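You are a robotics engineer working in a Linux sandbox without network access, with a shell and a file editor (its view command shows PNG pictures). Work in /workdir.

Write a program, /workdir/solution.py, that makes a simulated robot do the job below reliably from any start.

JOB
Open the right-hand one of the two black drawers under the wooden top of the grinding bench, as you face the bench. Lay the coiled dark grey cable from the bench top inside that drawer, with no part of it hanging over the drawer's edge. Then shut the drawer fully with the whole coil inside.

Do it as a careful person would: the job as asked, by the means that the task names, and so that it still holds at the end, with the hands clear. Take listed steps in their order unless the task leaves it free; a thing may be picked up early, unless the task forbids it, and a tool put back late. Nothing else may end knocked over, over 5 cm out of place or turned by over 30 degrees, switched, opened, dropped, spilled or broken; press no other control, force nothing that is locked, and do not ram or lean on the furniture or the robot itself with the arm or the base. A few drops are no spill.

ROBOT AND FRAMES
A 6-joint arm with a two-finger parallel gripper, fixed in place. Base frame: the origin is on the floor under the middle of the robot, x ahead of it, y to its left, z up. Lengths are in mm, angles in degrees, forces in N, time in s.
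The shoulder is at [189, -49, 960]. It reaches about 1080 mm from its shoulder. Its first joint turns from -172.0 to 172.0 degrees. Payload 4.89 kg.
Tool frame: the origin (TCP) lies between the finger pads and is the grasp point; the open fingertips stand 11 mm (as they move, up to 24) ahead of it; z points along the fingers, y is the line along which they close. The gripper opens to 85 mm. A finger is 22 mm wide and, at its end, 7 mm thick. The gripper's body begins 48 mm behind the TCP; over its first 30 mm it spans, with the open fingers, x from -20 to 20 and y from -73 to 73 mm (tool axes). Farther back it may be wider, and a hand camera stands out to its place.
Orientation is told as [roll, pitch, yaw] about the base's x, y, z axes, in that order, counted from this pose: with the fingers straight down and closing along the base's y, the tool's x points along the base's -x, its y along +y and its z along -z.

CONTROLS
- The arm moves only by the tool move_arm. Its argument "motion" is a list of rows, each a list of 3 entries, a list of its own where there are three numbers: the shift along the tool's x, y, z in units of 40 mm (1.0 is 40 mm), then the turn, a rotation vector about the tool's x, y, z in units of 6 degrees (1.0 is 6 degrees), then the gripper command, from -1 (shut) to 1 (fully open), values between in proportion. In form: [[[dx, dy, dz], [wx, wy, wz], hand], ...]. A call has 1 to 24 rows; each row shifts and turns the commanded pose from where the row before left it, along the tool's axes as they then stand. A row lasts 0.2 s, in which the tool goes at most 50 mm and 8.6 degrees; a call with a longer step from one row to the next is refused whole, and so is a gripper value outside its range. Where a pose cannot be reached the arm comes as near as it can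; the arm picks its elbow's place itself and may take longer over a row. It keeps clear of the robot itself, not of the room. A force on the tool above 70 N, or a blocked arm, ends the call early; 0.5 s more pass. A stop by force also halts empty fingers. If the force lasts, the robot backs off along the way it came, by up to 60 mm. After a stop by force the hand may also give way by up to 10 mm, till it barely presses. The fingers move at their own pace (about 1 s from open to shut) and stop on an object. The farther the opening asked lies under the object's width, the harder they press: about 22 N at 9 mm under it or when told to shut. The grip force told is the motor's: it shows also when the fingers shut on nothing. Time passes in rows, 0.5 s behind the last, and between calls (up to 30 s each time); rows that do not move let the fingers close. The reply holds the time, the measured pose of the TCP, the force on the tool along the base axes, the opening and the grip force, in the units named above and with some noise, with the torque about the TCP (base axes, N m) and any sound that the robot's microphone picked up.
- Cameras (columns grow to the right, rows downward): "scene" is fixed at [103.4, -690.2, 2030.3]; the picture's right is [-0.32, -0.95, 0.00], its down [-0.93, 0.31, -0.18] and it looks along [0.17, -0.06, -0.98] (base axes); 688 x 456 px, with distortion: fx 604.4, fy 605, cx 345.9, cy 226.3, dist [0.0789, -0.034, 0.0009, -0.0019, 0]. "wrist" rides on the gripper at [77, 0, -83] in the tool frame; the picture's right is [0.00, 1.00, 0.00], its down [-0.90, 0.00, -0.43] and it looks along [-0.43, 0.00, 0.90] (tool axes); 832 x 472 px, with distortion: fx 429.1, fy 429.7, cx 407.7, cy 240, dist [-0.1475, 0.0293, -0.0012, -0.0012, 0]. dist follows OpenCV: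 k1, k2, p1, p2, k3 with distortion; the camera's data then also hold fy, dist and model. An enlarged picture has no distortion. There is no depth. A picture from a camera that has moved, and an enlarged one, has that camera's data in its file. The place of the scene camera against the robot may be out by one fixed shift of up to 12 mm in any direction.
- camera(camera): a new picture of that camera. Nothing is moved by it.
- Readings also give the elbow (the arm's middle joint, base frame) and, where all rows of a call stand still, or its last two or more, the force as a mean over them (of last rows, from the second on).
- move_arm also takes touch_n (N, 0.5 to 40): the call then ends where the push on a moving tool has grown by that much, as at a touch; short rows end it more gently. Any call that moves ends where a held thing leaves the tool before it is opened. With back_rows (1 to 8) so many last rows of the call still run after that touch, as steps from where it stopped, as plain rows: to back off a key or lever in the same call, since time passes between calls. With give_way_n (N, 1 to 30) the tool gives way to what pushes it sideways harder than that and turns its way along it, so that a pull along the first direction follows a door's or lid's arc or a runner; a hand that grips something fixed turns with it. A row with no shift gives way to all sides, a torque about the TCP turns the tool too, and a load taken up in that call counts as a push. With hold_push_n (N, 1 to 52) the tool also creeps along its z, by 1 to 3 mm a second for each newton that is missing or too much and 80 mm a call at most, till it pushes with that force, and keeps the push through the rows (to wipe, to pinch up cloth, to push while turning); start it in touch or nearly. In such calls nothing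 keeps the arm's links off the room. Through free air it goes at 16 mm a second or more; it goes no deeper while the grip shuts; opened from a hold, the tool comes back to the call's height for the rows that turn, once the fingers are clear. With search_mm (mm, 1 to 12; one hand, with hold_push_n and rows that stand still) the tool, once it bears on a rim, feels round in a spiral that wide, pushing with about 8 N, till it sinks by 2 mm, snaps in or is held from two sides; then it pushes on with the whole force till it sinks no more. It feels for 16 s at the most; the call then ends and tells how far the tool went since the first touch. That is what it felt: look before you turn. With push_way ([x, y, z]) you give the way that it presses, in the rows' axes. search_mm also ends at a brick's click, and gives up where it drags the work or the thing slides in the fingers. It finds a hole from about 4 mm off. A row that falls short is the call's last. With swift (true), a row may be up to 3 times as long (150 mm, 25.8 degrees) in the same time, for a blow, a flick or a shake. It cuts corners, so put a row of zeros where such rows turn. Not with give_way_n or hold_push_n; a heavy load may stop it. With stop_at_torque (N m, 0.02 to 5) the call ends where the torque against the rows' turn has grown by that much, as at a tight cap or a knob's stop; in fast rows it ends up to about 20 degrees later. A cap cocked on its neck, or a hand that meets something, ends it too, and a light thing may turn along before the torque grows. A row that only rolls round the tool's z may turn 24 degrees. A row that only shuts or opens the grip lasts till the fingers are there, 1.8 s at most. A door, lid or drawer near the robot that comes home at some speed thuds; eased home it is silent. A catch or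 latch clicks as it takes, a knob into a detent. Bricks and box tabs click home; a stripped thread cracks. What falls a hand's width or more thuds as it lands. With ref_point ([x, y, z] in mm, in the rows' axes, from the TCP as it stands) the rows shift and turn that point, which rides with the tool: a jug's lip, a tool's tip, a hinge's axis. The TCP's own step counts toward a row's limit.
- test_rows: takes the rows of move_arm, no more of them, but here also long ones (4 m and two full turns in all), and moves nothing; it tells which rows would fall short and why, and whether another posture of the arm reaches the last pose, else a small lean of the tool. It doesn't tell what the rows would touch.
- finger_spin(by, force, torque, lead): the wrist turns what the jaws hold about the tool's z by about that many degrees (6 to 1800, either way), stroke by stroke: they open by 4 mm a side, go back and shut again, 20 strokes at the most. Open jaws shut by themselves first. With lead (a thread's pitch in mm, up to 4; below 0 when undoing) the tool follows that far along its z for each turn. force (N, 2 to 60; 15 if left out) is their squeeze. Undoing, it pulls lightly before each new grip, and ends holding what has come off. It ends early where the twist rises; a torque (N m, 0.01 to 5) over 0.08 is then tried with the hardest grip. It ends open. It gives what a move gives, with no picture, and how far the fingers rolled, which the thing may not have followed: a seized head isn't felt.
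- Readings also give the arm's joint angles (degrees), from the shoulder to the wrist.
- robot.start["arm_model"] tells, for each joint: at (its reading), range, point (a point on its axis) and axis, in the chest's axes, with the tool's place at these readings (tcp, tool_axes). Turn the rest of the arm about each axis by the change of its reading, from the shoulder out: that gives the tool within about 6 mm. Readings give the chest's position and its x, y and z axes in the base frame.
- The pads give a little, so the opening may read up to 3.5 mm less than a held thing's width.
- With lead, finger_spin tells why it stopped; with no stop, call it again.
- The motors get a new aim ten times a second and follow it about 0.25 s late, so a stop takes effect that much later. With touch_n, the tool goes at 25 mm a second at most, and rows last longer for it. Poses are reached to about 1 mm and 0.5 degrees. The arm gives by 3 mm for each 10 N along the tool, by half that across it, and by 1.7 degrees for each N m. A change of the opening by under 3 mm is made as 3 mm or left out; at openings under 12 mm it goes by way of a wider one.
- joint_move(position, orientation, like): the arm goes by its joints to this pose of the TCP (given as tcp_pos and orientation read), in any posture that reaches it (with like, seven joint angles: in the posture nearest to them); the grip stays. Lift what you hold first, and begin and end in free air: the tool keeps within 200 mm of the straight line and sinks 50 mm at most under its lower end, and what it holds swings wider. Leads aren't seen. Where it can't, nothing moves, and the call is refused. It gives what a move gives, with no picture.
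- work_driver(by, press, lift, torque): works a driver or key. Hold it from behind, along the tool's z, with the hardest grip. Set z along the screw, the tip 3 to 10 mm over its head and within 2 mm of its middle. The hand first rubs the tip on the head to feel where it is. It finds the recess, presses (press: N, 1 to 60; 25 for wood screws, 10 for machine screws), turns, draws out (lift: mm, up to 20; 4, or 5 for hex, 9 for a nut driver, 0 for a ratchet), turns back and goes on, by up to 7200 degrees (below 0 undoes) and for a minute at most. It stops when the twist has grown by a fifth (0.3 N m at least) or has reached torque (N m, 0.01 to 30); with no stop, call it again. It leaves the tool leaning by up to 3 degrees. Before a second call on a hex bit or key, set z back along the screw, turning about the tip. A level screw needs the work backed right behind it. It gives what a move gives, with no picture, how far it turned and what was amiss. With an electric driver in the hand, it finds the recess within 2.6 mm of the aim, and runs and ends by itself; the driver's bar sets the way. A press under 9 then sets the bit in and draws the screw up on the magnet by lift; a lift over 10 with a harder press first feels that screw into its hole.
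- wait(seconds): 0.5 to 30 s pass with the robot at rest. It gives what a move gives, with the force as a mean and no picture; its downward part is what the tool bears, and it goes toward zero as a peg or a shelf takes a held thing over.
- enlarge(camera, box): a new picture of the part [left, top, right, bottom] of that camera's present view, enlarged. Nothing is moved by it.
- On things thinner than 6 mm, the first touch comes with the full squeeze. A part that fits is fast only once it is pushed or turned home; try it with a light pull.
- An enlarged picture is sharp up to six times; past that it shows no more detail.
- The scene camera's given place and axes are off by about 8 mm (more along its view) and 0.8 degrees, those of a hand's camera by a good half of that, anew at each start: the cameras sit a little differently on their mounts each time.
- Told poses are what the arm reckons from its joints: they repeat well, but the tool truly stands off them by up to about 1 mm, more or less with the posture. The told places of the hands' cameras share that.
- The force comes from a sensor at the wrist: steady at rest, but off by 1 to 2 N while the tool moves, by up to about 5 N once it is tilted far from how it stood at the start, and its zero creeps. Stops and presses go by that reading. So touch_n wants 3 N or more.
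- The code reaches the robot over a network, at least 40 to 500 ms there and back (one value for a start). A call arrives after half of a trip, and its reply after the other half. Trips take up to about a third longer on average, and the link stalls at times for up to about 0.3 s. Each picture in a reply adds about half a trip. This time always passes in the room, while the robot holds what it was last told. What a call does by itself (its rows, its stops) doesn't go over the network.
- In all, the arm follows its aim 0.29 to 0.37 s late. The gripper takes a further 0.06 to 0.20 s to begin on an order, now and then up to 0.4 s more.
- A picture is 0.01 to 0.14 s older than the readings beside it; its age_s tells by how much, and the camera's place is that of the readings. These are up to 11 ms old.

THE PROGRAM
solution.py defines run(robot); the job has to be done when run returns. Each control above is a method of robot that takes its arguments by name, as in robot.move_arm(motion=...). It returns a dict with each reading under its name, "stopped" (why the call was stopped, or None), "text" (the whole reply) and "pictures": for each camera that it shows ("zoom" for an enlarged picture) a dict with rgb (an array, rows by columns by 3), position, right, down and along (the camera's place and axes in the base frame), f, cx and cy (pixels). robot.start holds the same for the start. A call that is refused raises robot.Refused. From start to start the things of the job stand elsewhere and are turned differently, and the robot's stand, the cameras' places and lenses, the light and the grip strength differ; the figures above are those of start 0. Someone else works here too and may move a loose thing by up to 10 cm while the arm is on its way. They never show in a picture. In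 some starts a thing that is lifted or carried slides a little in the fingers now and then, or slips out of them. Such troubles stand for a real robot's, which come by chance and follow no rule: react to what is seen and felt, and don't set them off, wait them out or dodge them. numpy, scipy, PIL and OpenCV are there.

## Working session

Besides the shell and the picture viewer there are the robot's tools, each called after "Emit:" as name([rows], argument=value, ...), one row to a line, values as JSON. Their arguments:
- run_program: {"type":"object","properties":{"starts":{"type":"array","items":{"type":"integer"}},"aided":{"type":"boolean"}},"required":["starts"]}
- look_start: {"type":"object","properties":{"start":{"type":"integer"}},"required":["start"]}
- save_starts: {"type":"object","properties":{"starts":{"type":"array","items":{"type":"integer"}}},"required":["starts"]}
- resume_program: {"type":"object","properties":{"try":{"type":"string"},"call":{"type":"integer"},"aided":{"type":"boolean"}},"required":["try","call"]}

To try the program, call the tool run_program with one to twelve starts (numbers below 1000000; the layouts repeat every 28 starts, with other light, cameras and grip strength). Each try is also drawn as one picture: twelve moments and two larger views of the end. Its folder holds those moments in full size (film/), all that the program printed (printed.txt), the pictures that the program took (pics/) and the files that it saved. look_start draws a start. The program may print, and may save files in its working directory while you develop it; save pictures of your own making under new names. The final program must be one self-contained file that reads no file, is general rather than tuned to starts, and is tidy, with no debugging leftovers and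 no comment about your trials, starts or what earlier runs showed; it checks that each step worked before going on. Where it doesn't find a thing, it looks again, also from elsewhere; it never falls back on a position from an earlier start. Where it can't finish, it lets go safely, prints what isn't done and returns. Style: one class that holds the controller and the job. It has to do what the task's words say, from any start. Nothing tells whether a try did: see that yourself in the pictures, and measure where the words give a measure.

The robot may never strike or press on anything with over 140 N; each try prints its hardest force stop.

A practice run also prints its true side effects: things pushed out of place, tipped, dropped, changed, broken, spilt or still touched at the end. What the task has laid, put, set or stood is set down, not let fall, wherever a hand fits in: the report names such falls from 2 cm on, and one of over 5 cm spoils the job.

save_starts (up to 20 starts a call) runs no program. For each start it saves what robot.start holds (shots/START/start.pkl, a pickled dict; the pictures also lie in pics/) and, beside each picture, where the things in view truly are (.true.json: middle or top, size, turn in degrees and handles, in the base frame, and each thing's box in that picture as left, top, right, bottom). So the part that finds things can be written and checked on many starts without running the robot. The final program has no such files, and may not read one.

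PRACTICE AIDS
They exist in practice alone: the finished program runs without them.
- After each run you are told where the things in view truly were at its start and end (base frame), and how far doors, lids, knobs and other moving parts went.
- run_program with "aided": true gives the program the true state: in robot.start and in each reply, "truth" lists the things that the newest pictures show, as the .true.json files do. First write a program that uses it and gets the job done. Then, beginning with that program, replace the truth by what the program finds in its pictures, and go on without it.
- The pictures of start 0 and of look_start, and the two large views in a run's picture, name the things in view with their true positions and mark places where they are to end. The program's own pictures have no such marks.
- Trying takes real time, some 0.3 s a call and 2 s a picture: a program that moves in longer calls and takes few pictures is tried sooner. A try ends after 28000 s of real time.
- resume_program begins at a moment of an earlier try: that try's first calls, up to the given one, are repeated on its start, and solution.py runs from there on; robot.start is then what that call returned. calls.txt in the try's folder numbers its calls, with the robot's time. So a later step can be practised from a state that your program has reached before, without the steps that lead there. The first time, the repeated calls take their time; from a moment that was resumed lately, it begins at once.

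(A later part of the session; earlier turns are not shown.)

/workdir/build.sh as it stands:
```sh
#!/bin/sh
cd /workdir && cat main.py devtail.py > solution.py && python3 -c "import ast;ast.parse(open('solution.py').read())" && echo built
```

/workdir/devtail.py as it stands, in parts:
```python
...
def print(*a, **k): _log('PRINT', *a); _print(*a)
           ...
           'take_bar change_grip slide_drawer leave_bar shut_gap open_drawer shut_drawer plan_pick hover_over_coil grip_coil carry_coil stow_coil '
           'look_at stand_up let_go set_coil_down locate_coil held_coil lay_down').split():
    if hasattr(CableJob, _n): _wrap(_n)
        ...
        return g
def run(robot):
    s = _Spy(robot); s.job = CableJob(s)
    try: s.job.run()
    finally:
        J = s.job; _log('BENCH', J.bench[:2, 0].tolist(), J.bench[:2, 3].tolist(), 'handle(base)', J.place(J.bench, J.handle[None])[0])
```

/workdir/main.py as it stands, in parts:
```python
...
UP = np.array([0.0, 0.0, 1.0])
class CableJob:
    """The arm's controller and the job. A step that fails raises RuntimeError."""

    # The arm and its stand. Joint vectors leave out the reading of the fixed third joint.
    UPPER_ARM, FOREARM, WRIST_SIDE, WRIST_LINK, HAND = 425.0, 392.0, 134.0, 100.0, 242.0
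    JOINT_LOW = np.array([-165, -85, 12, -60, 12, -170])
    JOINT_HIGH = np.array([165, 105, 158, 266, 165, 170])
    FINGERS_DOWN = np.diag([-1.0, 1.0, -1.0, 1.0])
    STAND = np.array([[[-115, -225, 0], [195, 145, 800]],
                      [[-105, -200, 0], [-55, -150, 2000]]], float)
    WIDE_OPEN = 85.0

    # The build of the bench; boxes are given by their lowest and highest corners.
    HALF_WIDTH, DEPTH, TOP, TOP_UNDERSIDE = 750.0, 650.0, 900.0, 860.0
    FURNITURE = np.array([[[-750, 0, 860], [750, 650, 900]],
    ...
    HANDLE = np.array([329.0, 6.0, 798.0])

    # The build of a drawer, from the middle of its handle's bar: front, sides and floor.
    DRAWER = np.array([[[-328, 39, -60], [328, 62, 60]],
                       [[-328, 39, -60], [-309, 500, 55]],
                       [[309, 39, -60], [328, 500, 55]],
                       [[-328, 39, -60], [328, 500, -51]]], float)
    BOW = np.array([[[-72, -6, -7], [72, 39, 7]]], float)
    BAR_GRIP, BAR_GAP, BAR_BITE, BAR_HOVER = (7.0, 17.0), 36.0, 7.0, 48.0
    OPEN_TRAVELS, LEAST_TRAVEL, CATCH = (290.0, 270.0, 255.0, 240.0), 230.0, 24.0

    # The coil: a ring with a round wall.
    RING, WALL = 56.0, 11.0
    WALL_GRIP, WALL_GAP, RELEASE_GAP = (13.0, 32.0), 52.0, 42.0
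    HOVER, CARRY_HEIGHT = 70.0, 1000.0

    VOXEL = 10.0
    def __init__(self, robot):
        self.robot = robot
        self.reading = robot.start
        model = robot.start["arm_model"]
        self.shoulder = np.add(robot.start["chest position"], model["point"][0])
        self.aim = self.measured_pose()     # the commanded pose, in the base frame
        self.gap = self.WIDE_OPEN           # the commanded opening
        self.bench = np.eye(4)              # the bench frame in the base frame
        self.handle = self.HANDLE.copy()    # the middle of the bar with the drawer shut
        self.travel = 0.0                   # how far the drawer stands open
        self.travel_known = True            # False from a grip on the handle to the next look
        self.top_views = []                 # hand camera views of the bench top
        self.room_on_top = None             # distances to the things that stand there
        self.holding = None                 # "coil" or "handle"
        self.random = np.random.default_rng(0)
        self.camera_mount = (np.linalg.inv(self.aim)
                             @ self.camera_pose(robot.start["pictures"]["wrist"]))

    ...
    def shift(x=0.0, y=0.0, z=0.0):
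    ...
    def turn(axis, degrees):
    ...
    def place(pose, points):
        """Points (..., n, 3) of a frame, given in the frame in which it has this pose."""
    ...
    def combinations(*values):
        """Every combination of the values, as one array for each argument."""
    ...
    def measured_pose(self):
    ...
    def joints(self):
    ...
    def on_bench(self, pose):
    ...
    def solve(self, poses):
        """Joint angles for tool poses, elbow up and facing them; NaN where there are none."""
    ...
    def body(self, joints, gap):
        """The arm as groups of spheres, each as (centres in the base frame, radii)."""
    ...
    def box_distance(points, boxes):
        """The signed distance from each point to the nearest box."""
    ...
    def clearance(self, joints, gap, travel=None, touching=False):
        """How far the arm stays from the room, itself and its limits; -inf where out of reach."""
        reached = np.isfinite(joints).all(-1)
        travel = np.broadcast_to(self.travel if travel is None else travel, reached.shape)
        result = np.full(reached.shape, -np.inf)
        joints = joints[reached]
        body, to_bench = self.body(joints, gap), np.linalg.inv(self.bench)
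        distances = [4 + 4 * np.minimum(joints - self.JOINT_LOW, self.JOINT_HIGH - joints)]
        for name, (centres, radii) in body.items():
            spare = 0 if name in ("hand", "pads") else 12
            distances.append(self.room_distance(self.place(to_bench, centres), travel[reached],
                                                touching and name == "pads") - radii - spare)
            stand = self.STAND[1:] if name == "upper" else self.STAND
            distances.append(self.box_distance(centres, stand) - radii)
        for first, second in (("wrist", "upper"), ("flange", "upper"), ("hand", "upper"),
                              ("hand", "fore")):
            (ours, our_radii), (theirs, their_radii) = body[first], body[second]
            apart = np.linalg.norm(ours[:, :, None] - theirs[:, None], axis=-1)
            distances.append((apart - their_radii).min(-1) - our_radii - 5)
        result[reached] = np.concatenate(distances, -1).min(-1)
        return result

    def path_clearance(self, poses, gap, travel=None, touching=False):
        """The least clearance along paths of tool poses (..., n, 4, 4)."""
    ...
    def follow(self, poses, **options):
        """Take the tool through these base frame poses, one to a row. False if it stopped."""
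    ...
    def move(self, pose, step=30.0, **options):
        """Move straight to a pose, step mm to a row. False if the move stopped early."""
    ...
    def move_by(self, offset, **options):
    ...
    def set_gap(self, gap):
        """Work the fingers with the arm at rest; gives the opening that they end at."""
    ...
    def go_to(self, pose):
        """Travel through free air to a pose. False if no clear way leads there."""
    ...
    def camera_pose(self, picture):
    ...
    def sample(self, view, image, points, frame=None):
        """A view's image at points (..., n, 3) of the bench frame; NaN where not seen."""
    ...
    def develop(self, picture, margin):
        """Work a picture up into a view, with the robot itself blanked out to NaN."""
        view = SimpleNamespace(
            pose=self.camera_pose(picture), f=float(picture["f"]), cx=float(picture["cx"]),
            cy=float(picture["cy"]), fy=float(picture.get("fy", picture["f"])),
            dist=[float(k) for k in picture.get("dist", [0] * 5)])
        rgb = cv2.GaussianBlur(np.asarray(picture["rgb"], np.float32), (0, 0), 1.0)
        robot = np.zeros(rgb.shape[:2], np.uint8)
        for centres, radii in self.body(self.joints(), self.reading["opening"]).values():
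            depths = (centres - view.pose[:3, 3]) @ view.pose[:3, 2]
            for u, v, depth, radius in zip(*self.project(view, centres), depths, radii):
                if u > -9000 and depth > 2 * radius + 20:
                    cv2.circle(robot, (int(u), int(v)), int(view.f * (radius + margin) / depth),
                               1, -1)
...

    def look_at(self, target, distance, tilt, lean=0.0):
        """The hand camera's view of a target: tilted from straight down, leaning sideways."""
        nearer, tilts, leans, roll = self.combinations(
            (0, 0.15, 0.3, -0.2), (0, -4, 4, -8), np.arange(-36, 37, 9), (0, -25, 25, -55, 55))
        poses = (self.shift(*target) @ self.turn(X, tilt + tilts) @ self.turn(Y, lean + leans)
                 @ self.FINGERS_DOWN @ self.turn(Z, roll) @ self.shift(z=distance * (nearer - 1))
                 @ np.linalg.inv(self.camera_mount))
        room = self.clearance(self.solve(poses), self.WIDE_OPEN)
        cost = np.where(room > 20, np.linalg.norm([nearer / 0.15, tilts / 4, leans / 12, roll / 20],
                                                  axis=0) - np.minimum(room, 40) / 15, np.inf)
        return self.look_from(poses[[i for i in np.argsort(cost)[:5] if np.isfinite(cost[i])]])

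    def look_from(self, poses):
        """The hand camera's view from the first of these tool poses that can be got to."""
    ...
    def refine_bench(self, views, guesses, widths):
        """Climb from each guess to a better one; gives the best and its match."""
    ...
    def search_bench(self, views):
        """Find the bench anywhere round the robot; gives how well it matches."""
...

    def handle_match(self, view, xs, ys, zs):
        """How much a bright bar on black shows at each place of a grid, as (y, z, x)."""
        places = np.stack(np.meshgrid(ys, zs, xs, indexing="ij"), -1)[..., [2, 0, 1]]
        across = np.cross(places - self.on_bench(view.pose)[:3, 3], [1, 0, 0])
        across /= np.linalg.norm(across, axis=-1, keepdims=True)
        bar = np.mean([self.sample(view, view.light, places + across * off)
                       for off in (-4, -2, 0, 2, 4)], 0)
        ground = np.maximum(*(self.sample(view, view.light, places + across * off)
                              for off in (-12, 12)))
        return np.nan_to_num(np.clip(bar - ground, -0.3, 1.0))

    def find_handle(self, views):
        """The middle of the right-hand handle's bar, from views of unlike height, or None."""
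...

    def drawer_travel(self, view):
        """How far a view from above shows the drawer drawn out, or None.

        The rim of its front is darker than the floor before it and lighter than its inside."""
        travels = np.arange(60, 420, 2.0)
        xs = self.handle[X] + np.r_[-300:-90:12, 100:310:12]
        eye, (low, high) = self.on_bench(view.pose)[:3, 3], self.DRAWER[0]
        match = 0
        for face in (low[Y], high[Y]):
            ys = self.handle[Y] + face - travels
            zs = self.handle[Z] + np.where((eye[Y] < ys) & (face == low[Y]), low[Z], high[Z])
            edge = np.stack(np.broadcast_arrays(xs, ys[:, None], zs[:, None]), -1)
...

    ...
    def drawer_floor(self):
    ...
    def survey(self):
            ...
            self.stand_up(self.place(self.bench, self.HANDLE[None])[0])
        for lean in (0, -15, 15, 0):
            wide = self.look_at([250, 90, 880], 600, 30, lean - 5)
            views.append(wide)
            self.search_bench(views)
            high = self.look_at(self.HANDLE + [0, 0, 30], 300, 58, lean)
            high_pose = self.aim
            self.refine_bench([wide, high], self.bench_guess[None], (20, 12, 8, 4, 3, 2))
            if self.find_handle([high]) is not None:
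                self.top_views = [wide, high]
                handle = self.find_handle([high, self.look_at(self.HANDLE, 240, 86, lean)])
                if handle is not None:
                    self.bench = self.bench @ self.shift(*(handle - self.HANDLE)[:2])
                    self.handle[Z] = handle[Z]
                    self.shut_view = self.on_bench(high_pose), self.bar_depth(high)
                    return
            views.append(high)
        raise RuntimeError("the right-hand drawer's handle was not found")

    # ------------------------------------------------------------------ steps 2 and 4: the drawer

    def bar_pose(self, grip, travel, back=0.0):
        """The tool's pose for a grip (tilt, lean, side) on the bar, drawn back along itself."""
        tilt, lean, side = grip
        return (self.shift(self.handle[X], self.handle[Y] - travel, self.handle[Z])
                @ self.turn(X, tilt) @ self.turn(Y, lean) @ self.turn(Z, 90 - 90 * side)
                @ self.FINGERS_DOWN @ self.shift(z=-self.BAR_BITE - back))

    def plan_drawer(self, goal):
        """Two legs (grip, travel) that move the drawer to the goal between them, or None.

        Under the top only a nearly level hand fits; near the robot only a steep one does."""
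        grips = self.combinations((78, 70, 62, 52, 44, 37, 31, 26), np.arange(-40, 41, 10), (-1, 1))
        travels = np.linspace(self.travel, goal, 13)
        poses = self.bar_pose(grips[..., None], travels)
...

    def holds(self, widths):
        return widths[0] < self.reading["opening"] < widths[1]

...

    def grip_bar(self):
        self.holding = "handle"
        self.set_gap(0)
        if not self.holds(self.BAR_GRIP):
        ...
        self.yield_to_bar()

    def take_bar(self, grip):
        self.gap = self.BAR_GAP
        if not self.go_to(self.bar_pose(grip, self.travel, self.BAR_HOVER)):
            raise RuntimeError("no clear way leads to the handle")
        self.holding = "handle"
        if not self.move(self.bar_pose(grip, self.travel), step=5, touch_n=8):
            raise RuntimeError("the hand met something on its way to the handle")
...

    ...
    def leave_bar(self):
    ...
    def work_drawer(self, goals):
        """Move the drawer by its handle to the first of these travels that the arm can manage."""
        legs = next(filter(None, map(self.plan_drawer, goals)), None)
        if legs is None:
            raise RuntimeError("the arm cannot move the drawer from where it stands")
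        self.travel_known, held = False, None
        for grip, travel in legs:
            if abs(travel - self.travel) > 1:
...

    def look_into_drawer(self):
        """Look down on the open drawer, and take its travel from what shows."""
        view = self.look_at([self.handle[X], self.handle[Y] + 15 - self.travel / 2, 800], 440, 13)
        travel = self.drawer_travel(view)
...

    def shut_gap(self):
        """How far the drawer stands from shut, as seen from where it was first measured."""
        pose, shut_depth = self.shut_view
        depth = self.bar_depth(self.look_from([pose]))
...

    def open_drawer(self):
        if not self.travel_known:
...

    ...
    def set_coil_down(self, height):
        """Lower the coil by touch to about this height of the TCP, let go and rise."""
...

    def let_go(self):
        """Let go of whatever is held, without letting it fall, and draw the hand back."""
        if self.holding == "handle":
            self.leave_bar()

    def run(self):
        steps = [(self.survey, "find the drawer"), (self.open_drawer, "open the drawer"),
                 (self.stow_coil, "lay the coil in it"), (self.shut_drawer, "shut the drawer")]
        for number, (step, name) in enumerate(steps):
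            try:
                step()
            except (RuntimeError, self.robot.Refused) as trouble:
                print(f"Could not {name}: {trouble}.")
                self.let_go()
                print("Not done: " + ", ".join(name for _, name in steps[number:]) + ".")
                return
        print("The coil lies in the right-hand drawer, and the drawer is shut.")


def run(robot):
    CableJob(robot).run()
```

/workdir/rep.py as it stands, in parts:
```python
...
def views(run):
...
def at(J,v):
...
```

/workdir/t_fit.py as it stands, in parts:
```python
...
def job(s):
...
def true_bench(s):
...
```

```bash
cd /workdir && cat > t_dbg.py <<'E'
from rep import *
J,V=views('016_start12');at(J,V[5]);J.handle[2]=799
T=true_bench(12)
for gap in (30,20,11.5):
  for g in ((32,30,1),(26,30,1)):
    P=J.bench@J.bar_pose(g,45);q=J.solve(J.on_bench(P))
    print(gap,g,J.on_bench(P)[:3,3])
    for n,(c,r) in J.body(q,gap).items():
        if n not in('hand','pads'): continue
        p=J.place(np.linalg.inv(T),c);loc=J.place(np.linalg.inv(P),c)
        d1=J.box_distance(p,J.FURNITURE[:1])-r;d2=J.box_distance(p-[329,6-43,798],J.DRAWER[:1])-r
        print('  ',n,'top %.1f'%d1.min(),loc[d1.argmin()],'front %.1f'%d2.min(),loc[d2.argmin()],p[d2.argmin()])
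E
python3 t_dbg.py; ls runs/016_start12/film; grep -n "^#1[3-7] " runs/016_start12/log.txt | cut -c1-300; sed -n 14,19p runs/016_start12/calls.txt | cut -c1-400
```

```text
30 (32, 30, 1) [333.3 -42.2 804.1]
   hand top 8.9 [ -7.   49.6 -49.7] front 10.8 [ -7.   40.  -27.3] [349.4 -16.8 842.4]
   pads top 42.4 [ 7.  19.  -9.3] front 10.6 [-7.  19.  19.7] [325.8 -13.1 796.8]
30 (26, 30, 1) [333.3 -41.7 804.4]
   hand top 2.0 [ -7.   59.1 -72.1] front 4.7 [ -7.   49.6 -49.7] [360.5 -12.2 861.7]
   pads top 41.5 [ 7.  19.  -9.3] front 11.0 [-7.  19.  19.7] [325.8 -13.5 794.3]
20 (32, 30, 1) [333.3 -42.2 804.1]
   hand top 10.4 [ -7.   58.4 -69.4] front 12.8 [ -7.   46.7 -48. ] [359.7 -20.5 861.2]
   pads top 47.4 [ 7.  14.  -8.7] front 14.6 [-7.  14.  20.3] [325.6 -17.1 793.7]
20 (26, 30, 1) [333.3 -41.7 804.4]
   hand top 1.7 [ -7.   58.4 -69.4] front 6.2 [ -7.   46.7 -48. ] [359.7 -14.1 859.2]
   pads top 46.2 [ 7.  14.  -8.7] front 15.2 [-7.  14.  20.3] [325.6 -17.7 791.6]
11.5 (32, 30, 1) [333.3 -42.2 804.1]
   hand top 9.8 [ -7.   57.8 -67.1] front 14.1 [ -7.   44.3 -46.8] [359.1 -22.  859. ]
   pads top 51.5 [ 7.   9.8 -8.5] front 18.1 [-7.   9.8 20.5] [325.5 -20.6 791.3]
11.5 (26, 30, 1) [333.3 -41.7 804.4]
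   hand top 1.3 [ -7.   57.8 -67.1] front 7.8 [ -7.   44.3 -46.8] [359.1 -15.8 857.1]
   pads top 50.2 [ 7.   9.8 -8.5] front 19.0 [-7.   9.8 20.5] [325.5 -21.5 789.6]
00_0s.png
01_17s.png
02_29s.png
03_43s.png
04_55s.png
05_66s.png
06_72s.png
07_87s.png
08_99s.png
09_114s.png
10_130s.png
11_141s.png
28:#13 t30 move_arm 3 {'touch_n': 25} p[332.6 -42.6 799.3] F[ 1.9  2.7 -3.4] op 11.2 gf 41.5 q[-87  65 125 251  20  68]
30:#14 t31 move_arm 1  p[332.6 -42.6 799.3] F[ 0.8 -1.6 -3.4] op 29.6 gf 0.0 q[-87  65 125 251  20  68]
31:#15 t34 move_arm 12 {'touch_n': 25} p[332.5 -45.3 806.2] F[ -1.1 -15.9   0.5] op 29.2 gf 0.1 q[-78  28 126 160  51  52]
32:#16 t36 move_arm 1  p[333.8 -44.2 808.1] F[ 1.9 -2.8  1.3] op 11.6 gf 41.9 q[-78  28 127 161  50  54] STOP stopped in row 1: the force on the tool passed its limit at 70 N (the 
34:#17 t40 move_arm 8 {'touch_n': 25} p[ 333.8 -114.5  808.1] F[-0.7  4.  10.8] op 12.3 gf 42.4 q[-83  21 137 158  50  46]
14 31.2 s move_arm
15 34.3 s move_arm
16 36.0 s move_arm
17 39.6 s move_arm
18 43.3 s move_arm
19 47.0 s move_arm
```

```bash
cd /workdir && python3 - <<'E'
s=open('main.py').read()
def cut(a,b,new):
    global s
    i=s.index(a);j=s.index(b,i);s=s[:i]+new+s[j:]
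def rep(a,b):
    global s
    assert s.count(a)==1,(a,s.count(a));s=s.replace(a,b)
cut('    def handle_match(self','    def drawer_travel(self','''    def find_handle(self, view):
        """The middle of the right-hand handle's bright bar on its black drawer, or None."""
        xs = self.handle[X] + np.arange(-220, 221, 2.0)
        ys = self.handle[Y] + np.arange(-70, 40, 0.5)
        places = np.stack(np.broadcast_arrays(xs, ys[:, None], self.handle[Z]), -1)
        across = np.cross(places - self.on_bench(view.pose)[:3, 3], [1, 0, 0])
        across /= np.linalg.norm(across, axis=-1, keepdims=True)
        *bar, over, under = (self.sample(view, view.light, places + across * off)
                             for off in (-4, -2, 0, 2, 4, 12, -12))
        match = np.nan_to_num(np.clip(np.mean(bar, 0) - np.maximum(over, under), 0, 1))
        off = np.abs(np.arange(-130, 131, 2))
        bars = ndimage.correlate1d(match, (off < 45) / 45 - (off > 90) / 40, mode="constant")
        y, x = np.unravel_index(bars.argmax(), bars.shape)
        if bars[y, x] < 0.15 or abs(xs[x] - self.handle[X]) > 90:
            return None
        shows = np.minimum(match[y], 0.3) ** 2 * (np.abs(xs - xs[x]) < 85)
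        return np.array([np.average(xs, weights=shows), ys[y], self.handle[Z]])

''')
cut('        for lean in (0, -15, 15, 0):','    # ------------------------------------------------------------------ steps 2 and 4','''        for lean in (0, -15, 15, 0):
            wide = self.look_at([250, 90, 880], 600, 30, lean - 5)
            views.append(wide)
            self.search_bench(views)
            close = self.look_at(self.HANDLE + [0, 0, 30], 300, 58, lean, slack=7)
            self.refine_bench([wide, close], self.bench_guess[None], (20, 12, 8, 4, 3, 2))
            handle = self.find_handle(close)
            if handle is not None:
                self.bench = self.bench @ self.shift(*(handle - self.handle))
                self.top_views, self.shut_view = [wide, close], close
                self.feel_front()
                return
            views.append(close)
        raise RuntimeError("the right-hand drawer's handle was not found")

    def feel_front(self):
        """Reach past the bar till the fingertips touch the drawer's front, for its true depth."""
        grip = self.drawer_legs(self.OPEN_TRAVELS)[0][0]
        self.face_bar(grip)
        missed = self.move(self.bar_pose(grip, 0, -40 / np.cos(np.radians(grip[1]))),
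                           step=4, touch_n=5)
        pads, radii = self.body(self.joints(), self.reading["opening"])["pads"]
        tips = (self.place(np.linalg.inv(self.bench), pads)[:, Y] + radii).max()
        error = tips - self.handle[Y] - self.DRAWER[0, 0, Y]
        if missed or error < -25:
            raise RuntimeError("the drawer's front is not where it was seen")
        self.bench = self.bench @ self.shift(y=error)
        self.move(self.bar_pose(grip, 0, self.BAR_HOVER), step=15)
        self.holding = None

''')
rep('''    def take_bar(self, grip):
        self.gap = self.BAR_GAP
        if not self.go_to(self.bar_pose(grip, self.travel, self.BAR_HOVER)):
            raise RuntimeError("no clear way leads to the handle")
        self.holding = "handle"
''','''    def face_bar(self, grip):
        self.gap = self.BAR_GAP
        if not self.go_to(self.bar_pose(grip, self.travel, self.BAR_HOVER)):
            raise RuntimeError("no clear way leads to the handle")
        self.holding = "handle"

    def take_bar(self, grip):
        self.face_bar(grip)
''')
rep('''    def grip_bar(self):
        self.holding = "handle"
''','''    def grip_bar(self):
''')
rep('''    def holds(self, widths):''','''    def drawer_legs(self, goals):
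        """The plan for the first of these travels that the arm can manage."""
        legs = next(filter(None, map(self.plan_drawer, goals)), None)
        if legs is None:
            raise RuntimeError("the arm cannot move the drawer from where it stands")
        return legs

    def holds(self, widths):''')
rep('''        """Move the drawer by its handle to the first of these travels that the arm can manage."""
        legs = next(filter(None, map(self.plan_drawer, goals)), None)
        if legs is None:
            raise RuntimeError("the arm cannot move the drawer from where it stands")
        self.travel_known, held = False, None
        for grip, travel in legs:''','''        """Move the drawer by its handle to one of these travels, and let go of it."""
        self.travel_known, held = False, None
        for grip, travel in self.drawer_legs(goals):''')
cut('        pose, shut_depth = self.shut_view','    def open_drawer','''        view = self.look_from([self.on_bench(self.shut_view.tool)])
        shut, now = self.find_handle(self.shut_view), self.find_handle(view)
        if shut is None or now is None:
            raise RuntimeError("the handle cannot be seen")
        return max(shut[Y] - now[Y], 0.0)

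''')
rep('''            pose=self.camera_pose(picture), f=float(picture["f"]), cx=float(picture["cx"]),
            cy=float(picture["cy"]), fy=float(picture.get("fy", picture["f"])),
''','''            pose=self.camera_pose(picture), tool=self.aim, cx=float(picture["cx"]),
            cy=float(picture["cy"]), f=float(picture["f"]), fy=float(picture.get("fy", picture["f"])),
''')
rep('def look_at(self, target, distance, tilt, lean=0.0):','def look_at(self, target, distance, tilt, lean=0.0, slack=24.0):')
rep('''            (0, 0.15, 0.3, -0.2), (0, -4, 4, -8), np.arange(-36, 37, 9), (0, -25, 25, -55, 55))''','''            (0, 0.15, 0.3, -0.2), np.linspace(-slack, slack, 7), np.arange(-40, 41, 10),
            (0, -25, 25, -55, 55))''')
rep('''        cost = np.where(room > 20, np.linalg.norm([nearer / 0.15, tilts / 4, leans / 12, roll / 20],
                                                  axis=0) - np.minimum(room, 40) / 15, np.inf)
''','''        off = np.linalg.norm([nearer / 0.15, 2 * tilts / slack, leans / 10, roll / 20], axis=0)
        cost = np.where(room > 20, off - np.minimum(room, 40) / 15, np.inf)
''')
rep("800], 440, 13)","800], 440, 13,\n                            slack=9)")
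rep('spare = 0 if name in ("hand", "pads") else 12','spare = {"pads": 0, "hand": 5}.get(name, 12)')
rep('[165, 105, 158, 266, 165, 170]','[167, 108, 161, 270, 165, 172]')
rep('[-165, -85, 12, -60, 12, -170]','[-167, -90, 10, -62, 12, -172]')
rep('travels = np.linspace(self.travel, goal, 13)','travels = np.linspace(self.travel, goal, 17)')
rep('BAR_BITE, BAR_HOVER = (7.0, 17.0), 36.0, 7.0, 48.0','BAR_BITE, BAR_HOVER = (7.0, 17.0), 36.0, 6.0, 48.0')
cut('    def let_go(self):','def run(robot):','''    def let_go(self):
        """Let go of whatever is held, without letting it fall, and draw the hand back."""
        if self.holding == "handle":
            self.leave_bar()
        elif self.holding == "coil":
            if self.holds(self.WALL_GRIP):
                self.set_coil_down(self.drawer_floor() + 2 * self.WALL)
            self.set_gap(self.RELEASE_GAP)
            self.holding = None
            self.move_by(max(self.CARRY_HEIGHT - self.on_bench(self.aim)[Z, 3], 0) * UP, step=20)

    def attempt(self, step, name, tries):
        """Do a step, starting it afresh when it fails; False once the tries are used up."""
        for _ in range(tries):
            try:
                step()
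                return True
            except (RuntimeError, self.robot.Refused) as trouble:
                print(f"Trouble while trying to {name}: {trouble}.")
                self.let_go()
        return False

    def run(self):
        steps = [(self.survey, "find the drawer", 3), (self.open_drawer, "open the drawer", 5),
                 (self.stow_coil, "lay the coil in it", 7), (self.shut_drawer, "shut it", 5)]
        while steps and self.attempt(*steps[0]):
            steps.pop(0)
        if steps:
            print("Not done: " + ", ".join(name for _, name, _ in steps) + ".")
        else:
            print("The coil lies in the right-hand drawer, and the drawer is shut.")


''')
open('main.py','w').write(s)
E
sed -i "s/'look_at stand_up/'look_at feel_front stand_up/" devtail.py
sed -i 's/hs=re.findall.*/hs=re.findall(r"find_handle\\(NS\\) -> (\\[.*?\\])",L);hs=[" ".join(h.split()[-2] for h in hs)]/' summ.py
./build.sh; (timeout 500 python3 t_plan.py 0 2 > /tmp/a.txt 2>&1 & timeout 500 python3 t_plan.py 1 2 > /tmp/b.txt 2>&1; wait); cat /tmp/a.txt /tmp/b.txt | sort -n | sed 's/shut.*coil/coil/'
python3 -c "
from rep import *
for s in (0,1,2,4,5,6,7,8,12,16,21,25):
    J,V=views('016_start%d/'%s if 0 else '016_start%d'%s) if 0 else (None,None)
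" 
```

```text
built
0 base [ -92. -758.] [78.  0.  1.] 290 [78.  0.  1.] 290 (0.5s) coil [283.  97.] grip [120.  -1.   8.] drop [ 273. -123.  774.] (0.2s)
1 base [-440. -300.] [78.  0.  1.] 290 [78.  0.  1.] 290 (0.4s) coil [175. 410.] grip [108.  -1.   8.] drop [ 183. -123.  774.] (0.2s)
2 base [ 442. -657.] [78.  0.  1.] 72 [ 31. -10.   1.] 290 (0.3s) coil [232. 281.] grip [144.  -1.  16.] drop [ 290. -125.  774.] (0.3s)
3 base [   0. -640.] [78.  0.  1.] 109 [44.  0.  1.] 290 (0.3s) coil [191. 292.] grip [132.  -1.  16.] drop [ 290. -125.  774.] (0.3s)
4 base [ 160. -800.] [78.  0.  1.] 290 [62.  0.  1.] 290 (0.4s) coil [157.  67.] grip [252.  -1.   0.] drop [197. -93. 772.] (0.3s)
5 base [ 440. -800.] [78.  0.  1.] 109 [44.  0.  1.] 290 (0.4s) coil [280. 111.] grip [192.  -1.   0.] drop [ 281. -129.  772.] (0.2s)
6 base [ 260. -700.] [78.  0.  1.] 109 [31.  0.  1.] 290 (0.4s) coil [282. 263.] grip [132.  -1.  16.] drop [ 380. -125.  774.] (0.3s)
7 base [ -93. -707.] [78.  0.  1.] 290 [ 37. -40.   1.] 290 (0.3s) coil [114.  58.] grip [240.  -1.   0.] drop [197. -93. 772.] (0.3s)
8 base [ 100. -640.] [78.  0.  1.] 91 [37.  0.  1.] 290 (0.4s) coil [239. 277.] grip [144.  -1.   8.] drop [ 192. -131.  774.] (0.3s)
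9 base [ -42. -707.] [78.  0.  1.] 118 [ 31. -20.   1.] 270 (0.7s) coil [244. 130.] grip [216.  -1.   0.] drop [287. -83. 772.] (0.3s)
10 base [ -42. -708.] [78.  0.  1.] 118 [ 31. -20.   1.] 270 (0.7s) coil [125. 230.] grip [132.  -1.  16.] drop [ 200. -115.  774.] (0.3s)
11 base [  43. -558.] [78.  0.  1.] 109 [44.  0.  1.] 290 (0.4s) coil [277. 303.] grip [216.  -1.   0.] drop [ 281. -129.  772.] (0.3s)
12 base [ 308. -608.] FAIL no
13 base [ -43. -758.] [78.  0.  1.] 290 [ 52. -30.   1.] 290 (0.5s) coil [166. 201.] grip [132.  -1.  24.] drop [183. -94. 775.] (0.2s)
14 base [ -93. -707.] [78.  0.  1.] 290 [ 37. -40.   1.] 290 (0.4s) coil [172. 149.] grip [204.  -1.   0.] drop [ 191. -129.  772.] (0.3s)
15 base [ 408. -607.] [ 78. -10.   1.] 36 [ 52. -30.   1.] 290 (0.2s) coil [222. 273.] grip [228.  -1.   0.] drop [287. -93. 772.] (0.3s)
16 base [-440. -600.] [78.  0.  1.] 109 [44.  0.  1.] 290 (0.3s) coil [ 34. 327.] grip [84. -1. 32.] drop [182. -96. 774.] (0.1s)
17 base [  10. -750.] [78.  0.  1.] 290 [78.  0.  1.] 290 (0.4s) coil [169. 132.] grip [216.  -1.   0.] drop [197. -93. 772.] (0.3s)
18 base [ 408. -808.] [78.  0.  1.] 109 [44.  0.  1.] 290 (0.4s) coil [386.  80.] grip [228.  -1.   0.] drop [377. -93. 772.] (0.3s)
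19 base [ -93. -758.] [78.  0.  1.] 290 [78.  0.  1.] 290 (0.4s) coil [226. 100.] grip [168.  -1.   0.] drop [ 191. -129.  772.] (0.2s)
20 base [ 143. -558.] [78.  0.  1.] 72 [31. 10.  1.] 290 (0.3s) coil [298. 440.] grip [108.  -1.  24.] drop [273. -94. 775.] (0.3s)
21 base [ -42. -658.] FAIL no
22 base [ -42. -707.] [78.  0.  1.] 118 [ 31. -20.   1.] 270 (0.7s) coil [314.  65.] grip [60.  1.  0.] drop [281. -83. 772.] (0.3s)
23 base [ 150. -590.] [78. 10.  1.] 36 [62. 20.  1.] 290 (0.2s) coil [257. 394.] grip [132.  -1.  24.] drop [273. -94. 775.] (0.2s)
24 base [  58. -758.] [78.  0.  1.] 109 [37.  0.  1.] 290 (0.4s) coil [257. 177.] grip [132.  -1.  16.] drop [ 290. -125.  774.] (0.2s)
25 base [-490. -450.] [78.  0.  1.] 290 [78.  0.  1.] 290 (0.3s) coil [ 60. 339.] grip [96. -1. 16.] drop [ 184. -111.  774.] (0.1s)
26 base [ -93. -708.] [78.  0.  1.] 290 [ 37. -40.   1.] 290 (0.3s) coil [261. 167.] grip [132.  -1.  16.] drop [ 290. -125.  774.] (0.2s)
27 base [ -92. -708.] [78.  0.  1.] 290 [ 37. -40.   1.] 290 (0.3s) coil [286.  52.] grip [60.  1.  0.] drop [281. -93. 772.] (0.3s)
```

```bash
cd /workdir && python3 - <<'E'
from t_fit import *
np.set_printoptions(suppress=True,precision=0)
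R=[]
for s in range(28):
    B=true_bench(s);I=np.linalg.inv(B);R.append((round(np.degrees(np.arctan2(B[1,0],B[0,0]))),s,I[:2,3].round(),(I@[60,0,0,1])[:2].round(),(I@[-80,-175,0,1])[:2].round()))
for r in sorted(R,key=lambda r:r[:2]): print(*r)
E
```

```text
-135 0 [ -50. -800.] [ -92. -758.] [ 130. -733.]
-135 7 [ -51. -750.] [ -93. -707.] [ 130. -683.]
-135 9 [   0. -750.] [ -42. -707.] [ 181. -683.]
-135 10 [   0. -750.] [ -42. -707.] [ 181. -683.]
-135 12 [ 350. -650.] [ 308. -608.] [ 531. -583.]
-135 13 [  -1. -800.] [ -43. -758.] [ 180. -733.]
-135 14 [ -51. -750.] [ -93. -707.] [ 130. -683.]
-135 15 [ 450. -649.] [ 407. -607.] [ 630. -582.]
-135 18 [ 450. -850.] [ 407. -808.] [ 630. -783.]
-135 19 [ -50. -800.] [ -92. -758.] [ 130. -733.]
-135 21 [   0. -700.] [ -42. -658.] [ 181. -633.]
-135 22 [   0. -750.] [ -42. -707.] [ 181. -683.]
-135 24 [ 100. -800.] [  57. -758.] [ 280. -733.]
-135 26 [ -50. -751.] [ -92. -708.] [ 130. -683.]
-135 27 [ -50. -751.] [ -92. -708.] [ 130. -683.]
-90 3 [  -0. -700.] [   0. -640.] [ 175. -780.]
-90 8 [ 100. -700.] [ 100. -640.] [ 275. -780.]
-90 23 [ 150. -650.] [ 150. -590.] [ 325. -730.]
-45 2 [ 400. -700.] [ 442. -657.] [ 467. -880.]
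-45 11 [   0. -600.] [  43. -558.] [  67. -780.]
-45 20 [ 101. -600.] [ 143. -558.] [ 168. -780.]
0 1 [-500. -300.] [-440. -300.] [-580. -475.]
0 4 [ 100. -800.] [ 160. -800.] [  20. -975.]
0 6 [ 200. -700.] [ 260. -700.] [ 120. -875.]
0 16 [-500. -600.] [-440. -600.] [-580. -775.]
0 17 [ -50. -750.] [  10. -750.] [-130. -925.]
0 25 [-550. -450.] [-490. -450.] [-630. -625.]
180 5 [ 500. -800.] [ 440. -800.] [ 580. -625.]
```

```bash
cd /workdir && python3 - <<'E'
s=open('main.py').read()
def cut(a,b,new):
    global s
    i=s.index(a);j=s.index(b,i);s=s[:i]+new+s[j:]
def rep(a,b):
    global s
    assert s.count(a)==1,(a,s.count(a));s=s.replace(a,b)
cut('    def bar_pose(self','    def look_into_drawer(self','''    def drawer_pose(self, grip, travel, back=0.0):
        """The tool's pose for a grip on the drawer, drawn back along itself.

        A grip is (tilt, lean, side, x): on the handle if x is 0, else there on the front's rim."""
        tilt, lean, side, x = grip
        y, z = np.multiply.outer(self.RIM, x != 0)
        return (self.shift(*self.handle) @ self.shift(x, y - travel, z)
                @ self.turn(X, tilt) @ self.turn(Y, lean) @ self.turn(Z, 90 - 90 * side)
                @ self.FINGERS_DOWN @ self.shift(z=-self.DRAWER_BITE - back))

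    def drawer_room(self, grips, travels):
        """For each grip, the clearances on coming to the first travel, on each stretch to the
        next and on leaving the last."""
        gap = self.RIM_GAP if grips[3].any() else self.BAR_GAP
        stretches = np.stack([travels[:-1], travels[1:]], 1)
        sliding = self.path_clearance(self.drawer_pose(grips[..., None, None], stretches),
                                      gap - 14, stretches, touching=True)
        coming, leaving = (self.path_clearance(
            self.drawer_pose(grips[..., None], travel, np.linspace(0, self.DRAWER_HOVER, 4)),
            gap, travel, touching=True) for travel in travels[[0, -1]])
        return np.column_stack([coming, sliding, leaving])

    def plan_by_handle(self, goal):
        """Two legs (grip, travel) that between them move the drawer to the goal, or None.

        Under the top only a nearly level hand fits; near the robot only a steep one does."""
        grips = self.combinations((78, 70, 62, 52, 44, 37, 31), np.arange(-40, 41, 10), (-1, 1), [0])
        travels = np.linspace(self.travel, goal, 15)
        room = self.drawer_room(grips, travels)
        before = np.minimum.accumulate(room, 1)[:, 1:-2]
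        after = np.minimum.accumulate(room[:, ::-1], 1)[:, -3:0:-1]
        before, after = (np.where(part > 3, np.abs(grips[1, :, None]) / 10 - np.minimum(part, 11),
                                  np.inf) for part in (before, after))
        rolls = self.solve(self.drawer_pose(grips, self.travel))[:, 5:]
        change = np.linalg.norm(grips[:2, :, None] - grips[:2, None], axis=0)
        change = np.where(np.equal.outer(grips[2], grips[2]), change / 25 + (change > 0), np.inf)
        cost = ((before + np.nan_to_num(np.abs(rolls)) / 200)[:, None] + after + change[..., None]
                + np.abs(travels[1:-1] - 110) / 100 + 5 * (travels[1:-1] < self.CATCH))
        first, second, step = np.unravel_index(np.argsort(cost, axis=None)[:300], cost.shape)
        swings = np.linspace(grips[:, first], grips[:, second], 8, axis=-1)
        middle = travels[step + 1, None]
        room = self.path_clearance(self.drawer_pose(swings, middle), self.LOOSE_GAP, middle, True)
        cost = np.where(room > 3, cost[first, second, step] - np.minimum(room, 8), np.inf)
        best = cost.argmin()
        if np.isinf(cost[best]):
            return None
        return [(grips[:, first[best]], middle[best, 0]), (grips[:, second[best]], goal)]

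    def plan_by_rim(self, goal):
        """One leg that moves the drawer to the goal by the rim of its front, or None."""
        grips = self.combinations([0], (0, -15, 15), (-1, 1), (-250, -180, -110, 110, 180, 250))
        room = self.drawer_room(grips, np.linspace(self.travel, goal, 8)).min(1)
        best = (np.minimum(room, 6) - np.abs(grips[1]) / 30 - np.abs(grips[3]) / 500).argmax()
        return [(grips[:, best], goal)] if room[best] > 3 else None

    def drawer_legs(self, goals):
        """The plan for the first of these travels that the arm can manage."""
        for goal in goals:
            legs = self.plan_by_handle(goal) or self.plan_by_rim(goal)
            if legs:
                return legs
        raise RuntimeError("the arm cannot move the drawer from where it stands")

    def holds(self, widths):
        return widths[0] < self.reading["opening"] < widths[1]

    def yield_to_drawer(self):
        """Take the drawer's place from where it has pulled the hand, so that nothing strains."""
        pulled = (self.on_bench(self.measured_pose()) - self.on_bench(self.aim))[:3, 3]
        self.handle += pulled * [1, 0, 1]

    def grip_drawer(self):
        self.set_gap(0)
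        if not self.holds(self.DRAWER_GRIP):
            raise RuntimeError("the fingers shut without a hold on the drawer")
        self.yield_to_drawer()

    def face_drawer(self, grip):
        self.gap = self.release_gap = self.RIM_GAP if grip[3] else self.BAR_GAP
        if not self.go_to(self.drawer_pose(grip, self.travel, self.DRAWER_HOVER)):
            raise RuntimeError("no clear way leads to the drawer")
        self.holding = "drawer"

    def take_drawer(self, grip):
        self.face_drawer(grip)
        if not self.move(self.drawer_pose(grip, self.travel), step=5, touch_n=8):
            raise RuntimeError("the hand met something on its way to the drawer")
        self.grip_drawer()

    def change_grip(self, old, new):
        """Swing the loosened hand round the bar and grip it anew."""
        self.set_gap(self.LOOSE_GAP)
        swing = self.drawer_pose(np.linspace(old, new, 15)[1:].T, self.travel)
        if not self.follow(self.bench @ swing, touch_n=12):
            raise RuntimeError("the hand was held up at the handle")
        self.grip_drawer()

    def slide_drawer(self, grip, goal):
        """Move the held drawer along its runners, gently where its catch acts."""
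        stops = np.linspace(self.travel, goal, int(abs(goal - self.travel) / 90) + 2)[1:]
        if (self.travel < self.CATCH) != (goal < self.CATCH):
            stops = sorted([*stops, self.CATCH], reverse=bool(goal < self.travel))
        for stop in stops:
            if stop <= 0:
                self.move(self.drawer_pose(grip, -18), step=2, touch_n=22)
                self.travel = 0.0
                return
            gentle = min(self.travel, stop) < self.CATCH - 1
            free = self.move(self.drawer_pose(grip, stop), step=2 if gentle else 10,
                             touch_n=40 if gentle else 25)
            self.travel = self.drawer_pose(grip, 0)[Y, 3] - self.on_bench(self.aim)[Y, 3]
            if not self.holds(self.DRAWER_GRIP):
                raise RuntimeError("the drawer slipped out of the fingers")
            if not free:
                raise RuntimeError("the drawer does not run freely")
            self.yield_to_drawer()

    def leave_drawer(self):
        self.set_gap(self.release_gap)
        self.move(self.on_bench(self.aim) @ self.shift(z=-self.DRAWER_HOVER), step=15)
        self.holding = None

    def stages(self, ends):
        """These travels, followed by those on the way to them at which the hand can change."""
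        return [*ends, *sorted((travel for travel in self.STAGES
                                if abs(travel - ends[-1]) < abs(self.travel - ends[-1]) - 20),
                               key=lambda travel: abs(travel - ends[-1]))]

    def work_drawer(self, ends):
        """Move the drawer to one of these travels, in stages if need be, and let go of it."""
        self.travel_known, goal = False, None
        while goal not in ends:
            legs = self.drawer_legs(self.stages(ends))
            held = legs[0][0]
            self.take_drawer(held)
            for grip, goal in legs:
                if (grip != held).any():
                    self.change_grip(held, grip)
                self.slide_drawer(grip, goal)
            self.leave_drawer()

''')
rep("    BAR_GRIP, BAR_GAP, BAR_BITE, BAR_HOVER = (7.0, 17.0), 36.0, 6.0, 48.0\n","""    RIM = np.array([50.5, 48.0])
    DRAWER_GRIP, DRAWER_BITE, DRAWER_HOVER = (7.0, 28.0), 6.0, 48.0
    BAR_GAP, LOOSE_GAP, RIM_GAP = 36.0, 30.0, 50.0
    STAGES = (60.0, 100.0, 135.0, 165.0)
""")
s=s.replace('self.bar_pose','self.drawer_pose').replace('self.face_bar','self.face_drawer').replace('self.BAR_HOVER','self.DRAWER_HOVER').replace('self.leave_bar','self.leave_drawer').replace('== "handle"','== "drawer"').replace('"coil" or "handle"','"coil" or "drawer"')
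rep('self.drawer_legs(self.OPEN_TRAVELS)[0][0]','self.drawer_legs(self.stages(self.OPEN_TRAVELS))[0][0]')
open('main.py','w').write(s)
s=open('devtail.py').read()
s=s.replace('plan_drawer','drawer_legs').replace('take_bar','take_drawer').replace('leave_bar','leave_drawer')
open('devtail.py','w').write(s)
E
cat > t_cov.py <<'E'
import sys,time,numpy as np,itertools
from t_fit import job,true_bench
np.set_printoptions(suppress=True,precision=0,linewidth=150)
def seq(J):
    out=''
    for ends in (J.OPEN_TRAVELS,[0.0]):
        goal=None
        while goal not in ends:
            legs=J.drawer_legs(J.stages(ends));goal=J.travel=legs[-1][1]
            out+=' '.join(f'{a[:2]}{"R%d"%a[3] if a[3] else ""}>{b:.0f}' for a,b in legs)+' | '
    return out
J=job(3)
if sys.argv[1]=='L':
  for s in range(int(sys.argv[2]),28,2):
    J.bench=true_bench(s);J.travel=0.;t=time.time()
    try: print(s,seq(J),'%.1fs'%(time.time()-t))
    except RuntimeError: print(s,'FAIL at',J.travel)
else:
  for h in eval(sys.argv[2]):
    print('heading',h)
    for y in (-550,-600,-650,-700,-750,-850):
        line=f'{y} '
        for x in range(-550,551,100):
            J.bench=J.turn(2,h)@J.shift(-x,-y);J.travel=0.
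            try: o=seq(J);line+=' R' if 'R' in o else ' .'
            except RuntimeError: line+=' X' if J.travel==0 else ' x'
        print(line,flush=True)
E
(timeout 500 python3 t_cov.py L 0 > /tmp/a.txt 2>&1 & timeout 500 python3 t_cov.py L 1 > /tmp/b.txt 2>&1; wait); cat /tmp/a.txt /tmp/b.txt | sort -n
```

```text
0 [78.  0.]>104 [78.  0.]>290 | [78.  0.]>104 [78.  0.]>0 |  0.8s
1 [78.  0.]>104 [78.  0.]>290 | [78.  0.]>104 [78.  0.]>0 |  0.7s
2 [78.  0.]>62 [ 52. -20.]>290 | [ 52. -20.]>62 [78.  0.]>0 |  0.7s
3 [78.  0.]>104 [52.  0.]>290 | [52.  0.]>104 [78.  0.]>0 |  0.7s
4 [78.  0.]>104 [52.  0.]>290 | [52.  0.]>104 [78.  0.]>0 |  0.8s
5 [78.  0.]>104 [52.  0.]>290 | [52.  0.]>104 [78.  0.]>0 |  0.8s
6 [78.  0.]>104 [31.  0.]>290 | [31.  0.]>104 [78.  0.]>0 |  0.7s
7 [78.  0.]>104 [ 44. -40.]>290 | [ 44. -40.]>104 [78.  0.]>0 |  0.7s
8 [78.  0.]>83 [37.  0.]>290 | [37.  0.]>83 [78.  0.]>0 |  0.7s
9 [78.  0.]>104 [ 44. -40.]>290 | [ 44. -40.]>104 [78.  0.]>0 |  0.6s
10 [78.  0.]>104 [ 44. -40.]>290 | [ 44. -40.]>104 [78.  0.]>0 |  0.7s
11 [78.  0.]>104 [52.  0.]>290 | [52.  0.]>104 [78.  0.]>0 |  0.6s
12 [ 78. -30.]>39 [ 44. -40.]>270 | [ 44. -40.]>39 [ 78. -30.]>0 |  0.6s
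13 [78.  0.]>104 [ 31. -10.]>290 | [ 31. -10.]>104 [78.  0.]>0 |  0.7s
14 [78.  0.]>104 [ 44. -40.]>290 | [ 44. -40.]>104 [78.  0.]>0 |  0.7s
15 [ 78. -20.]>62 [ 52. -30.]>290 | [ 52. -30.]>62 [ 78. -20.]>0 |  0.5s
16 [78.  0.]>104 [52.  0.]>290 | [52.  0.]>104 [78.  0.]>0 |  0.6s
17 [78.  0.]>104 [78.  0.]>290 | [78.  0.]>104 [78.  0.]>0 |  0.7s
18 [78.  0.]>104 [52.  0.]>290 | [52.  0.]>104 [78.  0.]>0 |  0.7s
19 [78.  0.]>104 [78.  0.]>290 | [78.  0.]>104 [78.  0.]>0 |  0.7s
20 [78.  0.]>62 [52. 20.]>290 | [52. 20.]>62 [78.  0.]>0 |  0.4s
21 [78.  0.]>103 [ 44. -40.]>240 | [ 44. -40.]>103 [78.  0.]>0 |  1.6s
22 [78.  0.]>104 [ 44. -40.]>290 | [ 44. -40.]>104 [78.  0.]>0 |  0.6s
23 [78. 20.]>41 [37. 10.]>290 | [37. 10.]>41 [78. 20.]>0 |  0.4s
24 [78.  0.]>104 [37.  0.]>290 | [37.  0.]>104 [78.  0.]>0 |  0.7s
25 [ 78. -10.]>104 [52.  0.]>290 | [52.  0.]>104 [ 78. -10.]>0 |  0.5s
26 [78.  0.]>104 [ 44. -40.]>290 | [ 44. -40.]>104 [78.  0.]>0 |  0.6s
27 [78.  0.]>104 [ 44. -40.]>290 | [ 44. -40.]>104 [78.  0.]>0 |  0.6s
```

```bash
cd /workdir && python3 - <<'E'
s=open('main.py').read()
i=s.index('    def stages(self, ends):');j=s.index('    def work_drawer')
s=s[:i]+'''    def stages(self, ends):
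        """The first end, then the travels on the way at which the hand can change, then the rest."""
        left = abs(self.travel - ends[0])
        between = [travel for travel in self.STAGES if abs(travel - ends[0]) < left - 20]
        return [ends[0], *sorted(between, reverse=ends[0] > 0), *ends[1:]]

'''+s[j:]
s=s.replace('np.arange(-40, 41, 10), (-1, 1), [0])','np.arange(-30, 31, 10), (-1, 1), [0])')
open('main.py','w').write(s)
E
(timeout 500 python3 t_cov.py L 0 > /tmp/a.txt 2>&1 & timeout 500 python3 t_cov.py L 1 > /tmp/b.txt 2>&1; wait); cat /tmp/a.txt /tmp/b.txt | sort -n | grep "R\|FAIL\|^12\|^15"
(timeout 560 python3 t_cov.py G "(-135,0)" > /tmp/a.txt 2>&1 & timeout 560 python3 t_cov.py G "(-90,-45,180)" > /tmp/b.txt 2>&1; wait); cat /tmp/a.txt /tmp/b.txt
```

```text
7 [78.  0.]>106 [78.  0.]>165 | [0. 0.]R-110>290 | [0. 0.]R-110>135 | [78.  0.]>106 [78.  0.]>0 |  2.3s
9 [78.  0.]>106 [78.  0.]>165 | [0. 0.]R110>290 | [0. 0.]R110>135 | [78.  0.]>106 [78.  0.]>0 |  2.3s
10 [78.  0.]>106 [78.  0.]>165 | [0. 0.]R110>290 | [0. 0.]R110>135 | [78.  0.]>106 [78.  0.]>0 |  2.3s
12 [78. 20.]>35 [44. 20.]>165 | [0. 0.]R-110>290 | [0. 0.]R110>135 | [44.  0.]>29 [78. 20.]>0 |  1.3s
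14 [78.  0.]>106 [78.  0.]>165 | [0. 0.]R-110>290 | [0. 0.]R-110>135 | [78.  0.]>106 [78.  0.]>0 |  2.6s
15 [ 78. -20.]>62 [ 52. -30.]>290 | [ 52. -30.]>62 [ 78. -20.]>0 |  0.3s
21 [78.  0.]>106 [70.  0.]>165 | [0. 0.]R-110>290 | [0. 0.]R-110>135 | [78.  0.]>106 [78.  0.]>0 |  2.3s
22 [78.  0.]>106 [78.  0.]>165 | [0. 0.]R110>290 | [0. 0.]R110>135 | [78.  0.]>106 [78.  0.]>0 |  2.5s
26 [78.  0.]>106 [78.  0.]>165 | [0. 0.]R-110>290 | [0. 0.]R110>135 | [78.  0.]>106 [78.  0.]>0 |  2.5s
27 [78.  0.]>106 [78.  0.]>165 | [0. 0.]R-110>290 | [0. 0.]R110>135 | [78.  0.]>106 [78.  0.]>0 |  2.6s
heading -135
-550  X . . . R x x X X X X .
-600  X . . . R x R R X X R .
-650  X . . . . R R R R R . .
-700  X X . . . R R . . . . .
-750  X X . . . R . . . . . .
-850  X X X . . . . . . . . .
heading 0
-550  . . . . . . . . R R R .
-600  . . . . . . . . R . . .
-650  X . . . . . . . . . . .
-700  X . . . . . . . . . . .
-750  X . . . . . . . . . . .
-850  X X . . . . . . . . . .
heading -90
-550  . . . . . . . X X X X .
-600  X . . . . . . X X X . .
-650  X . . . . . . . . R . .
-700  X . . . . . . . . . . .
-750  X . . . . . . . . . . .
-850  X X . . . . . . . . . .
heading -45
-550  . . . . . . . X X X . .
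-600  . . . . . . . . R R . .
-650  . . . . . . . . R . . .
-700  X . . . . . . . . . . .
-750  X . . . . . . . . . . .
-850  X X . . . . . . . . . .
heading 180
-550  X X X X X X X X X X R .
-600  X X X X X X X X X R R .
-650  X X X X X X x x x R . .
-700  X X X X X x R x R . . .
-750  X X X X x x R R R . . .
-850  X X X X R R . R . . . .
```

```bash
cd /workdir && ./build.sh
```

```text
built
```

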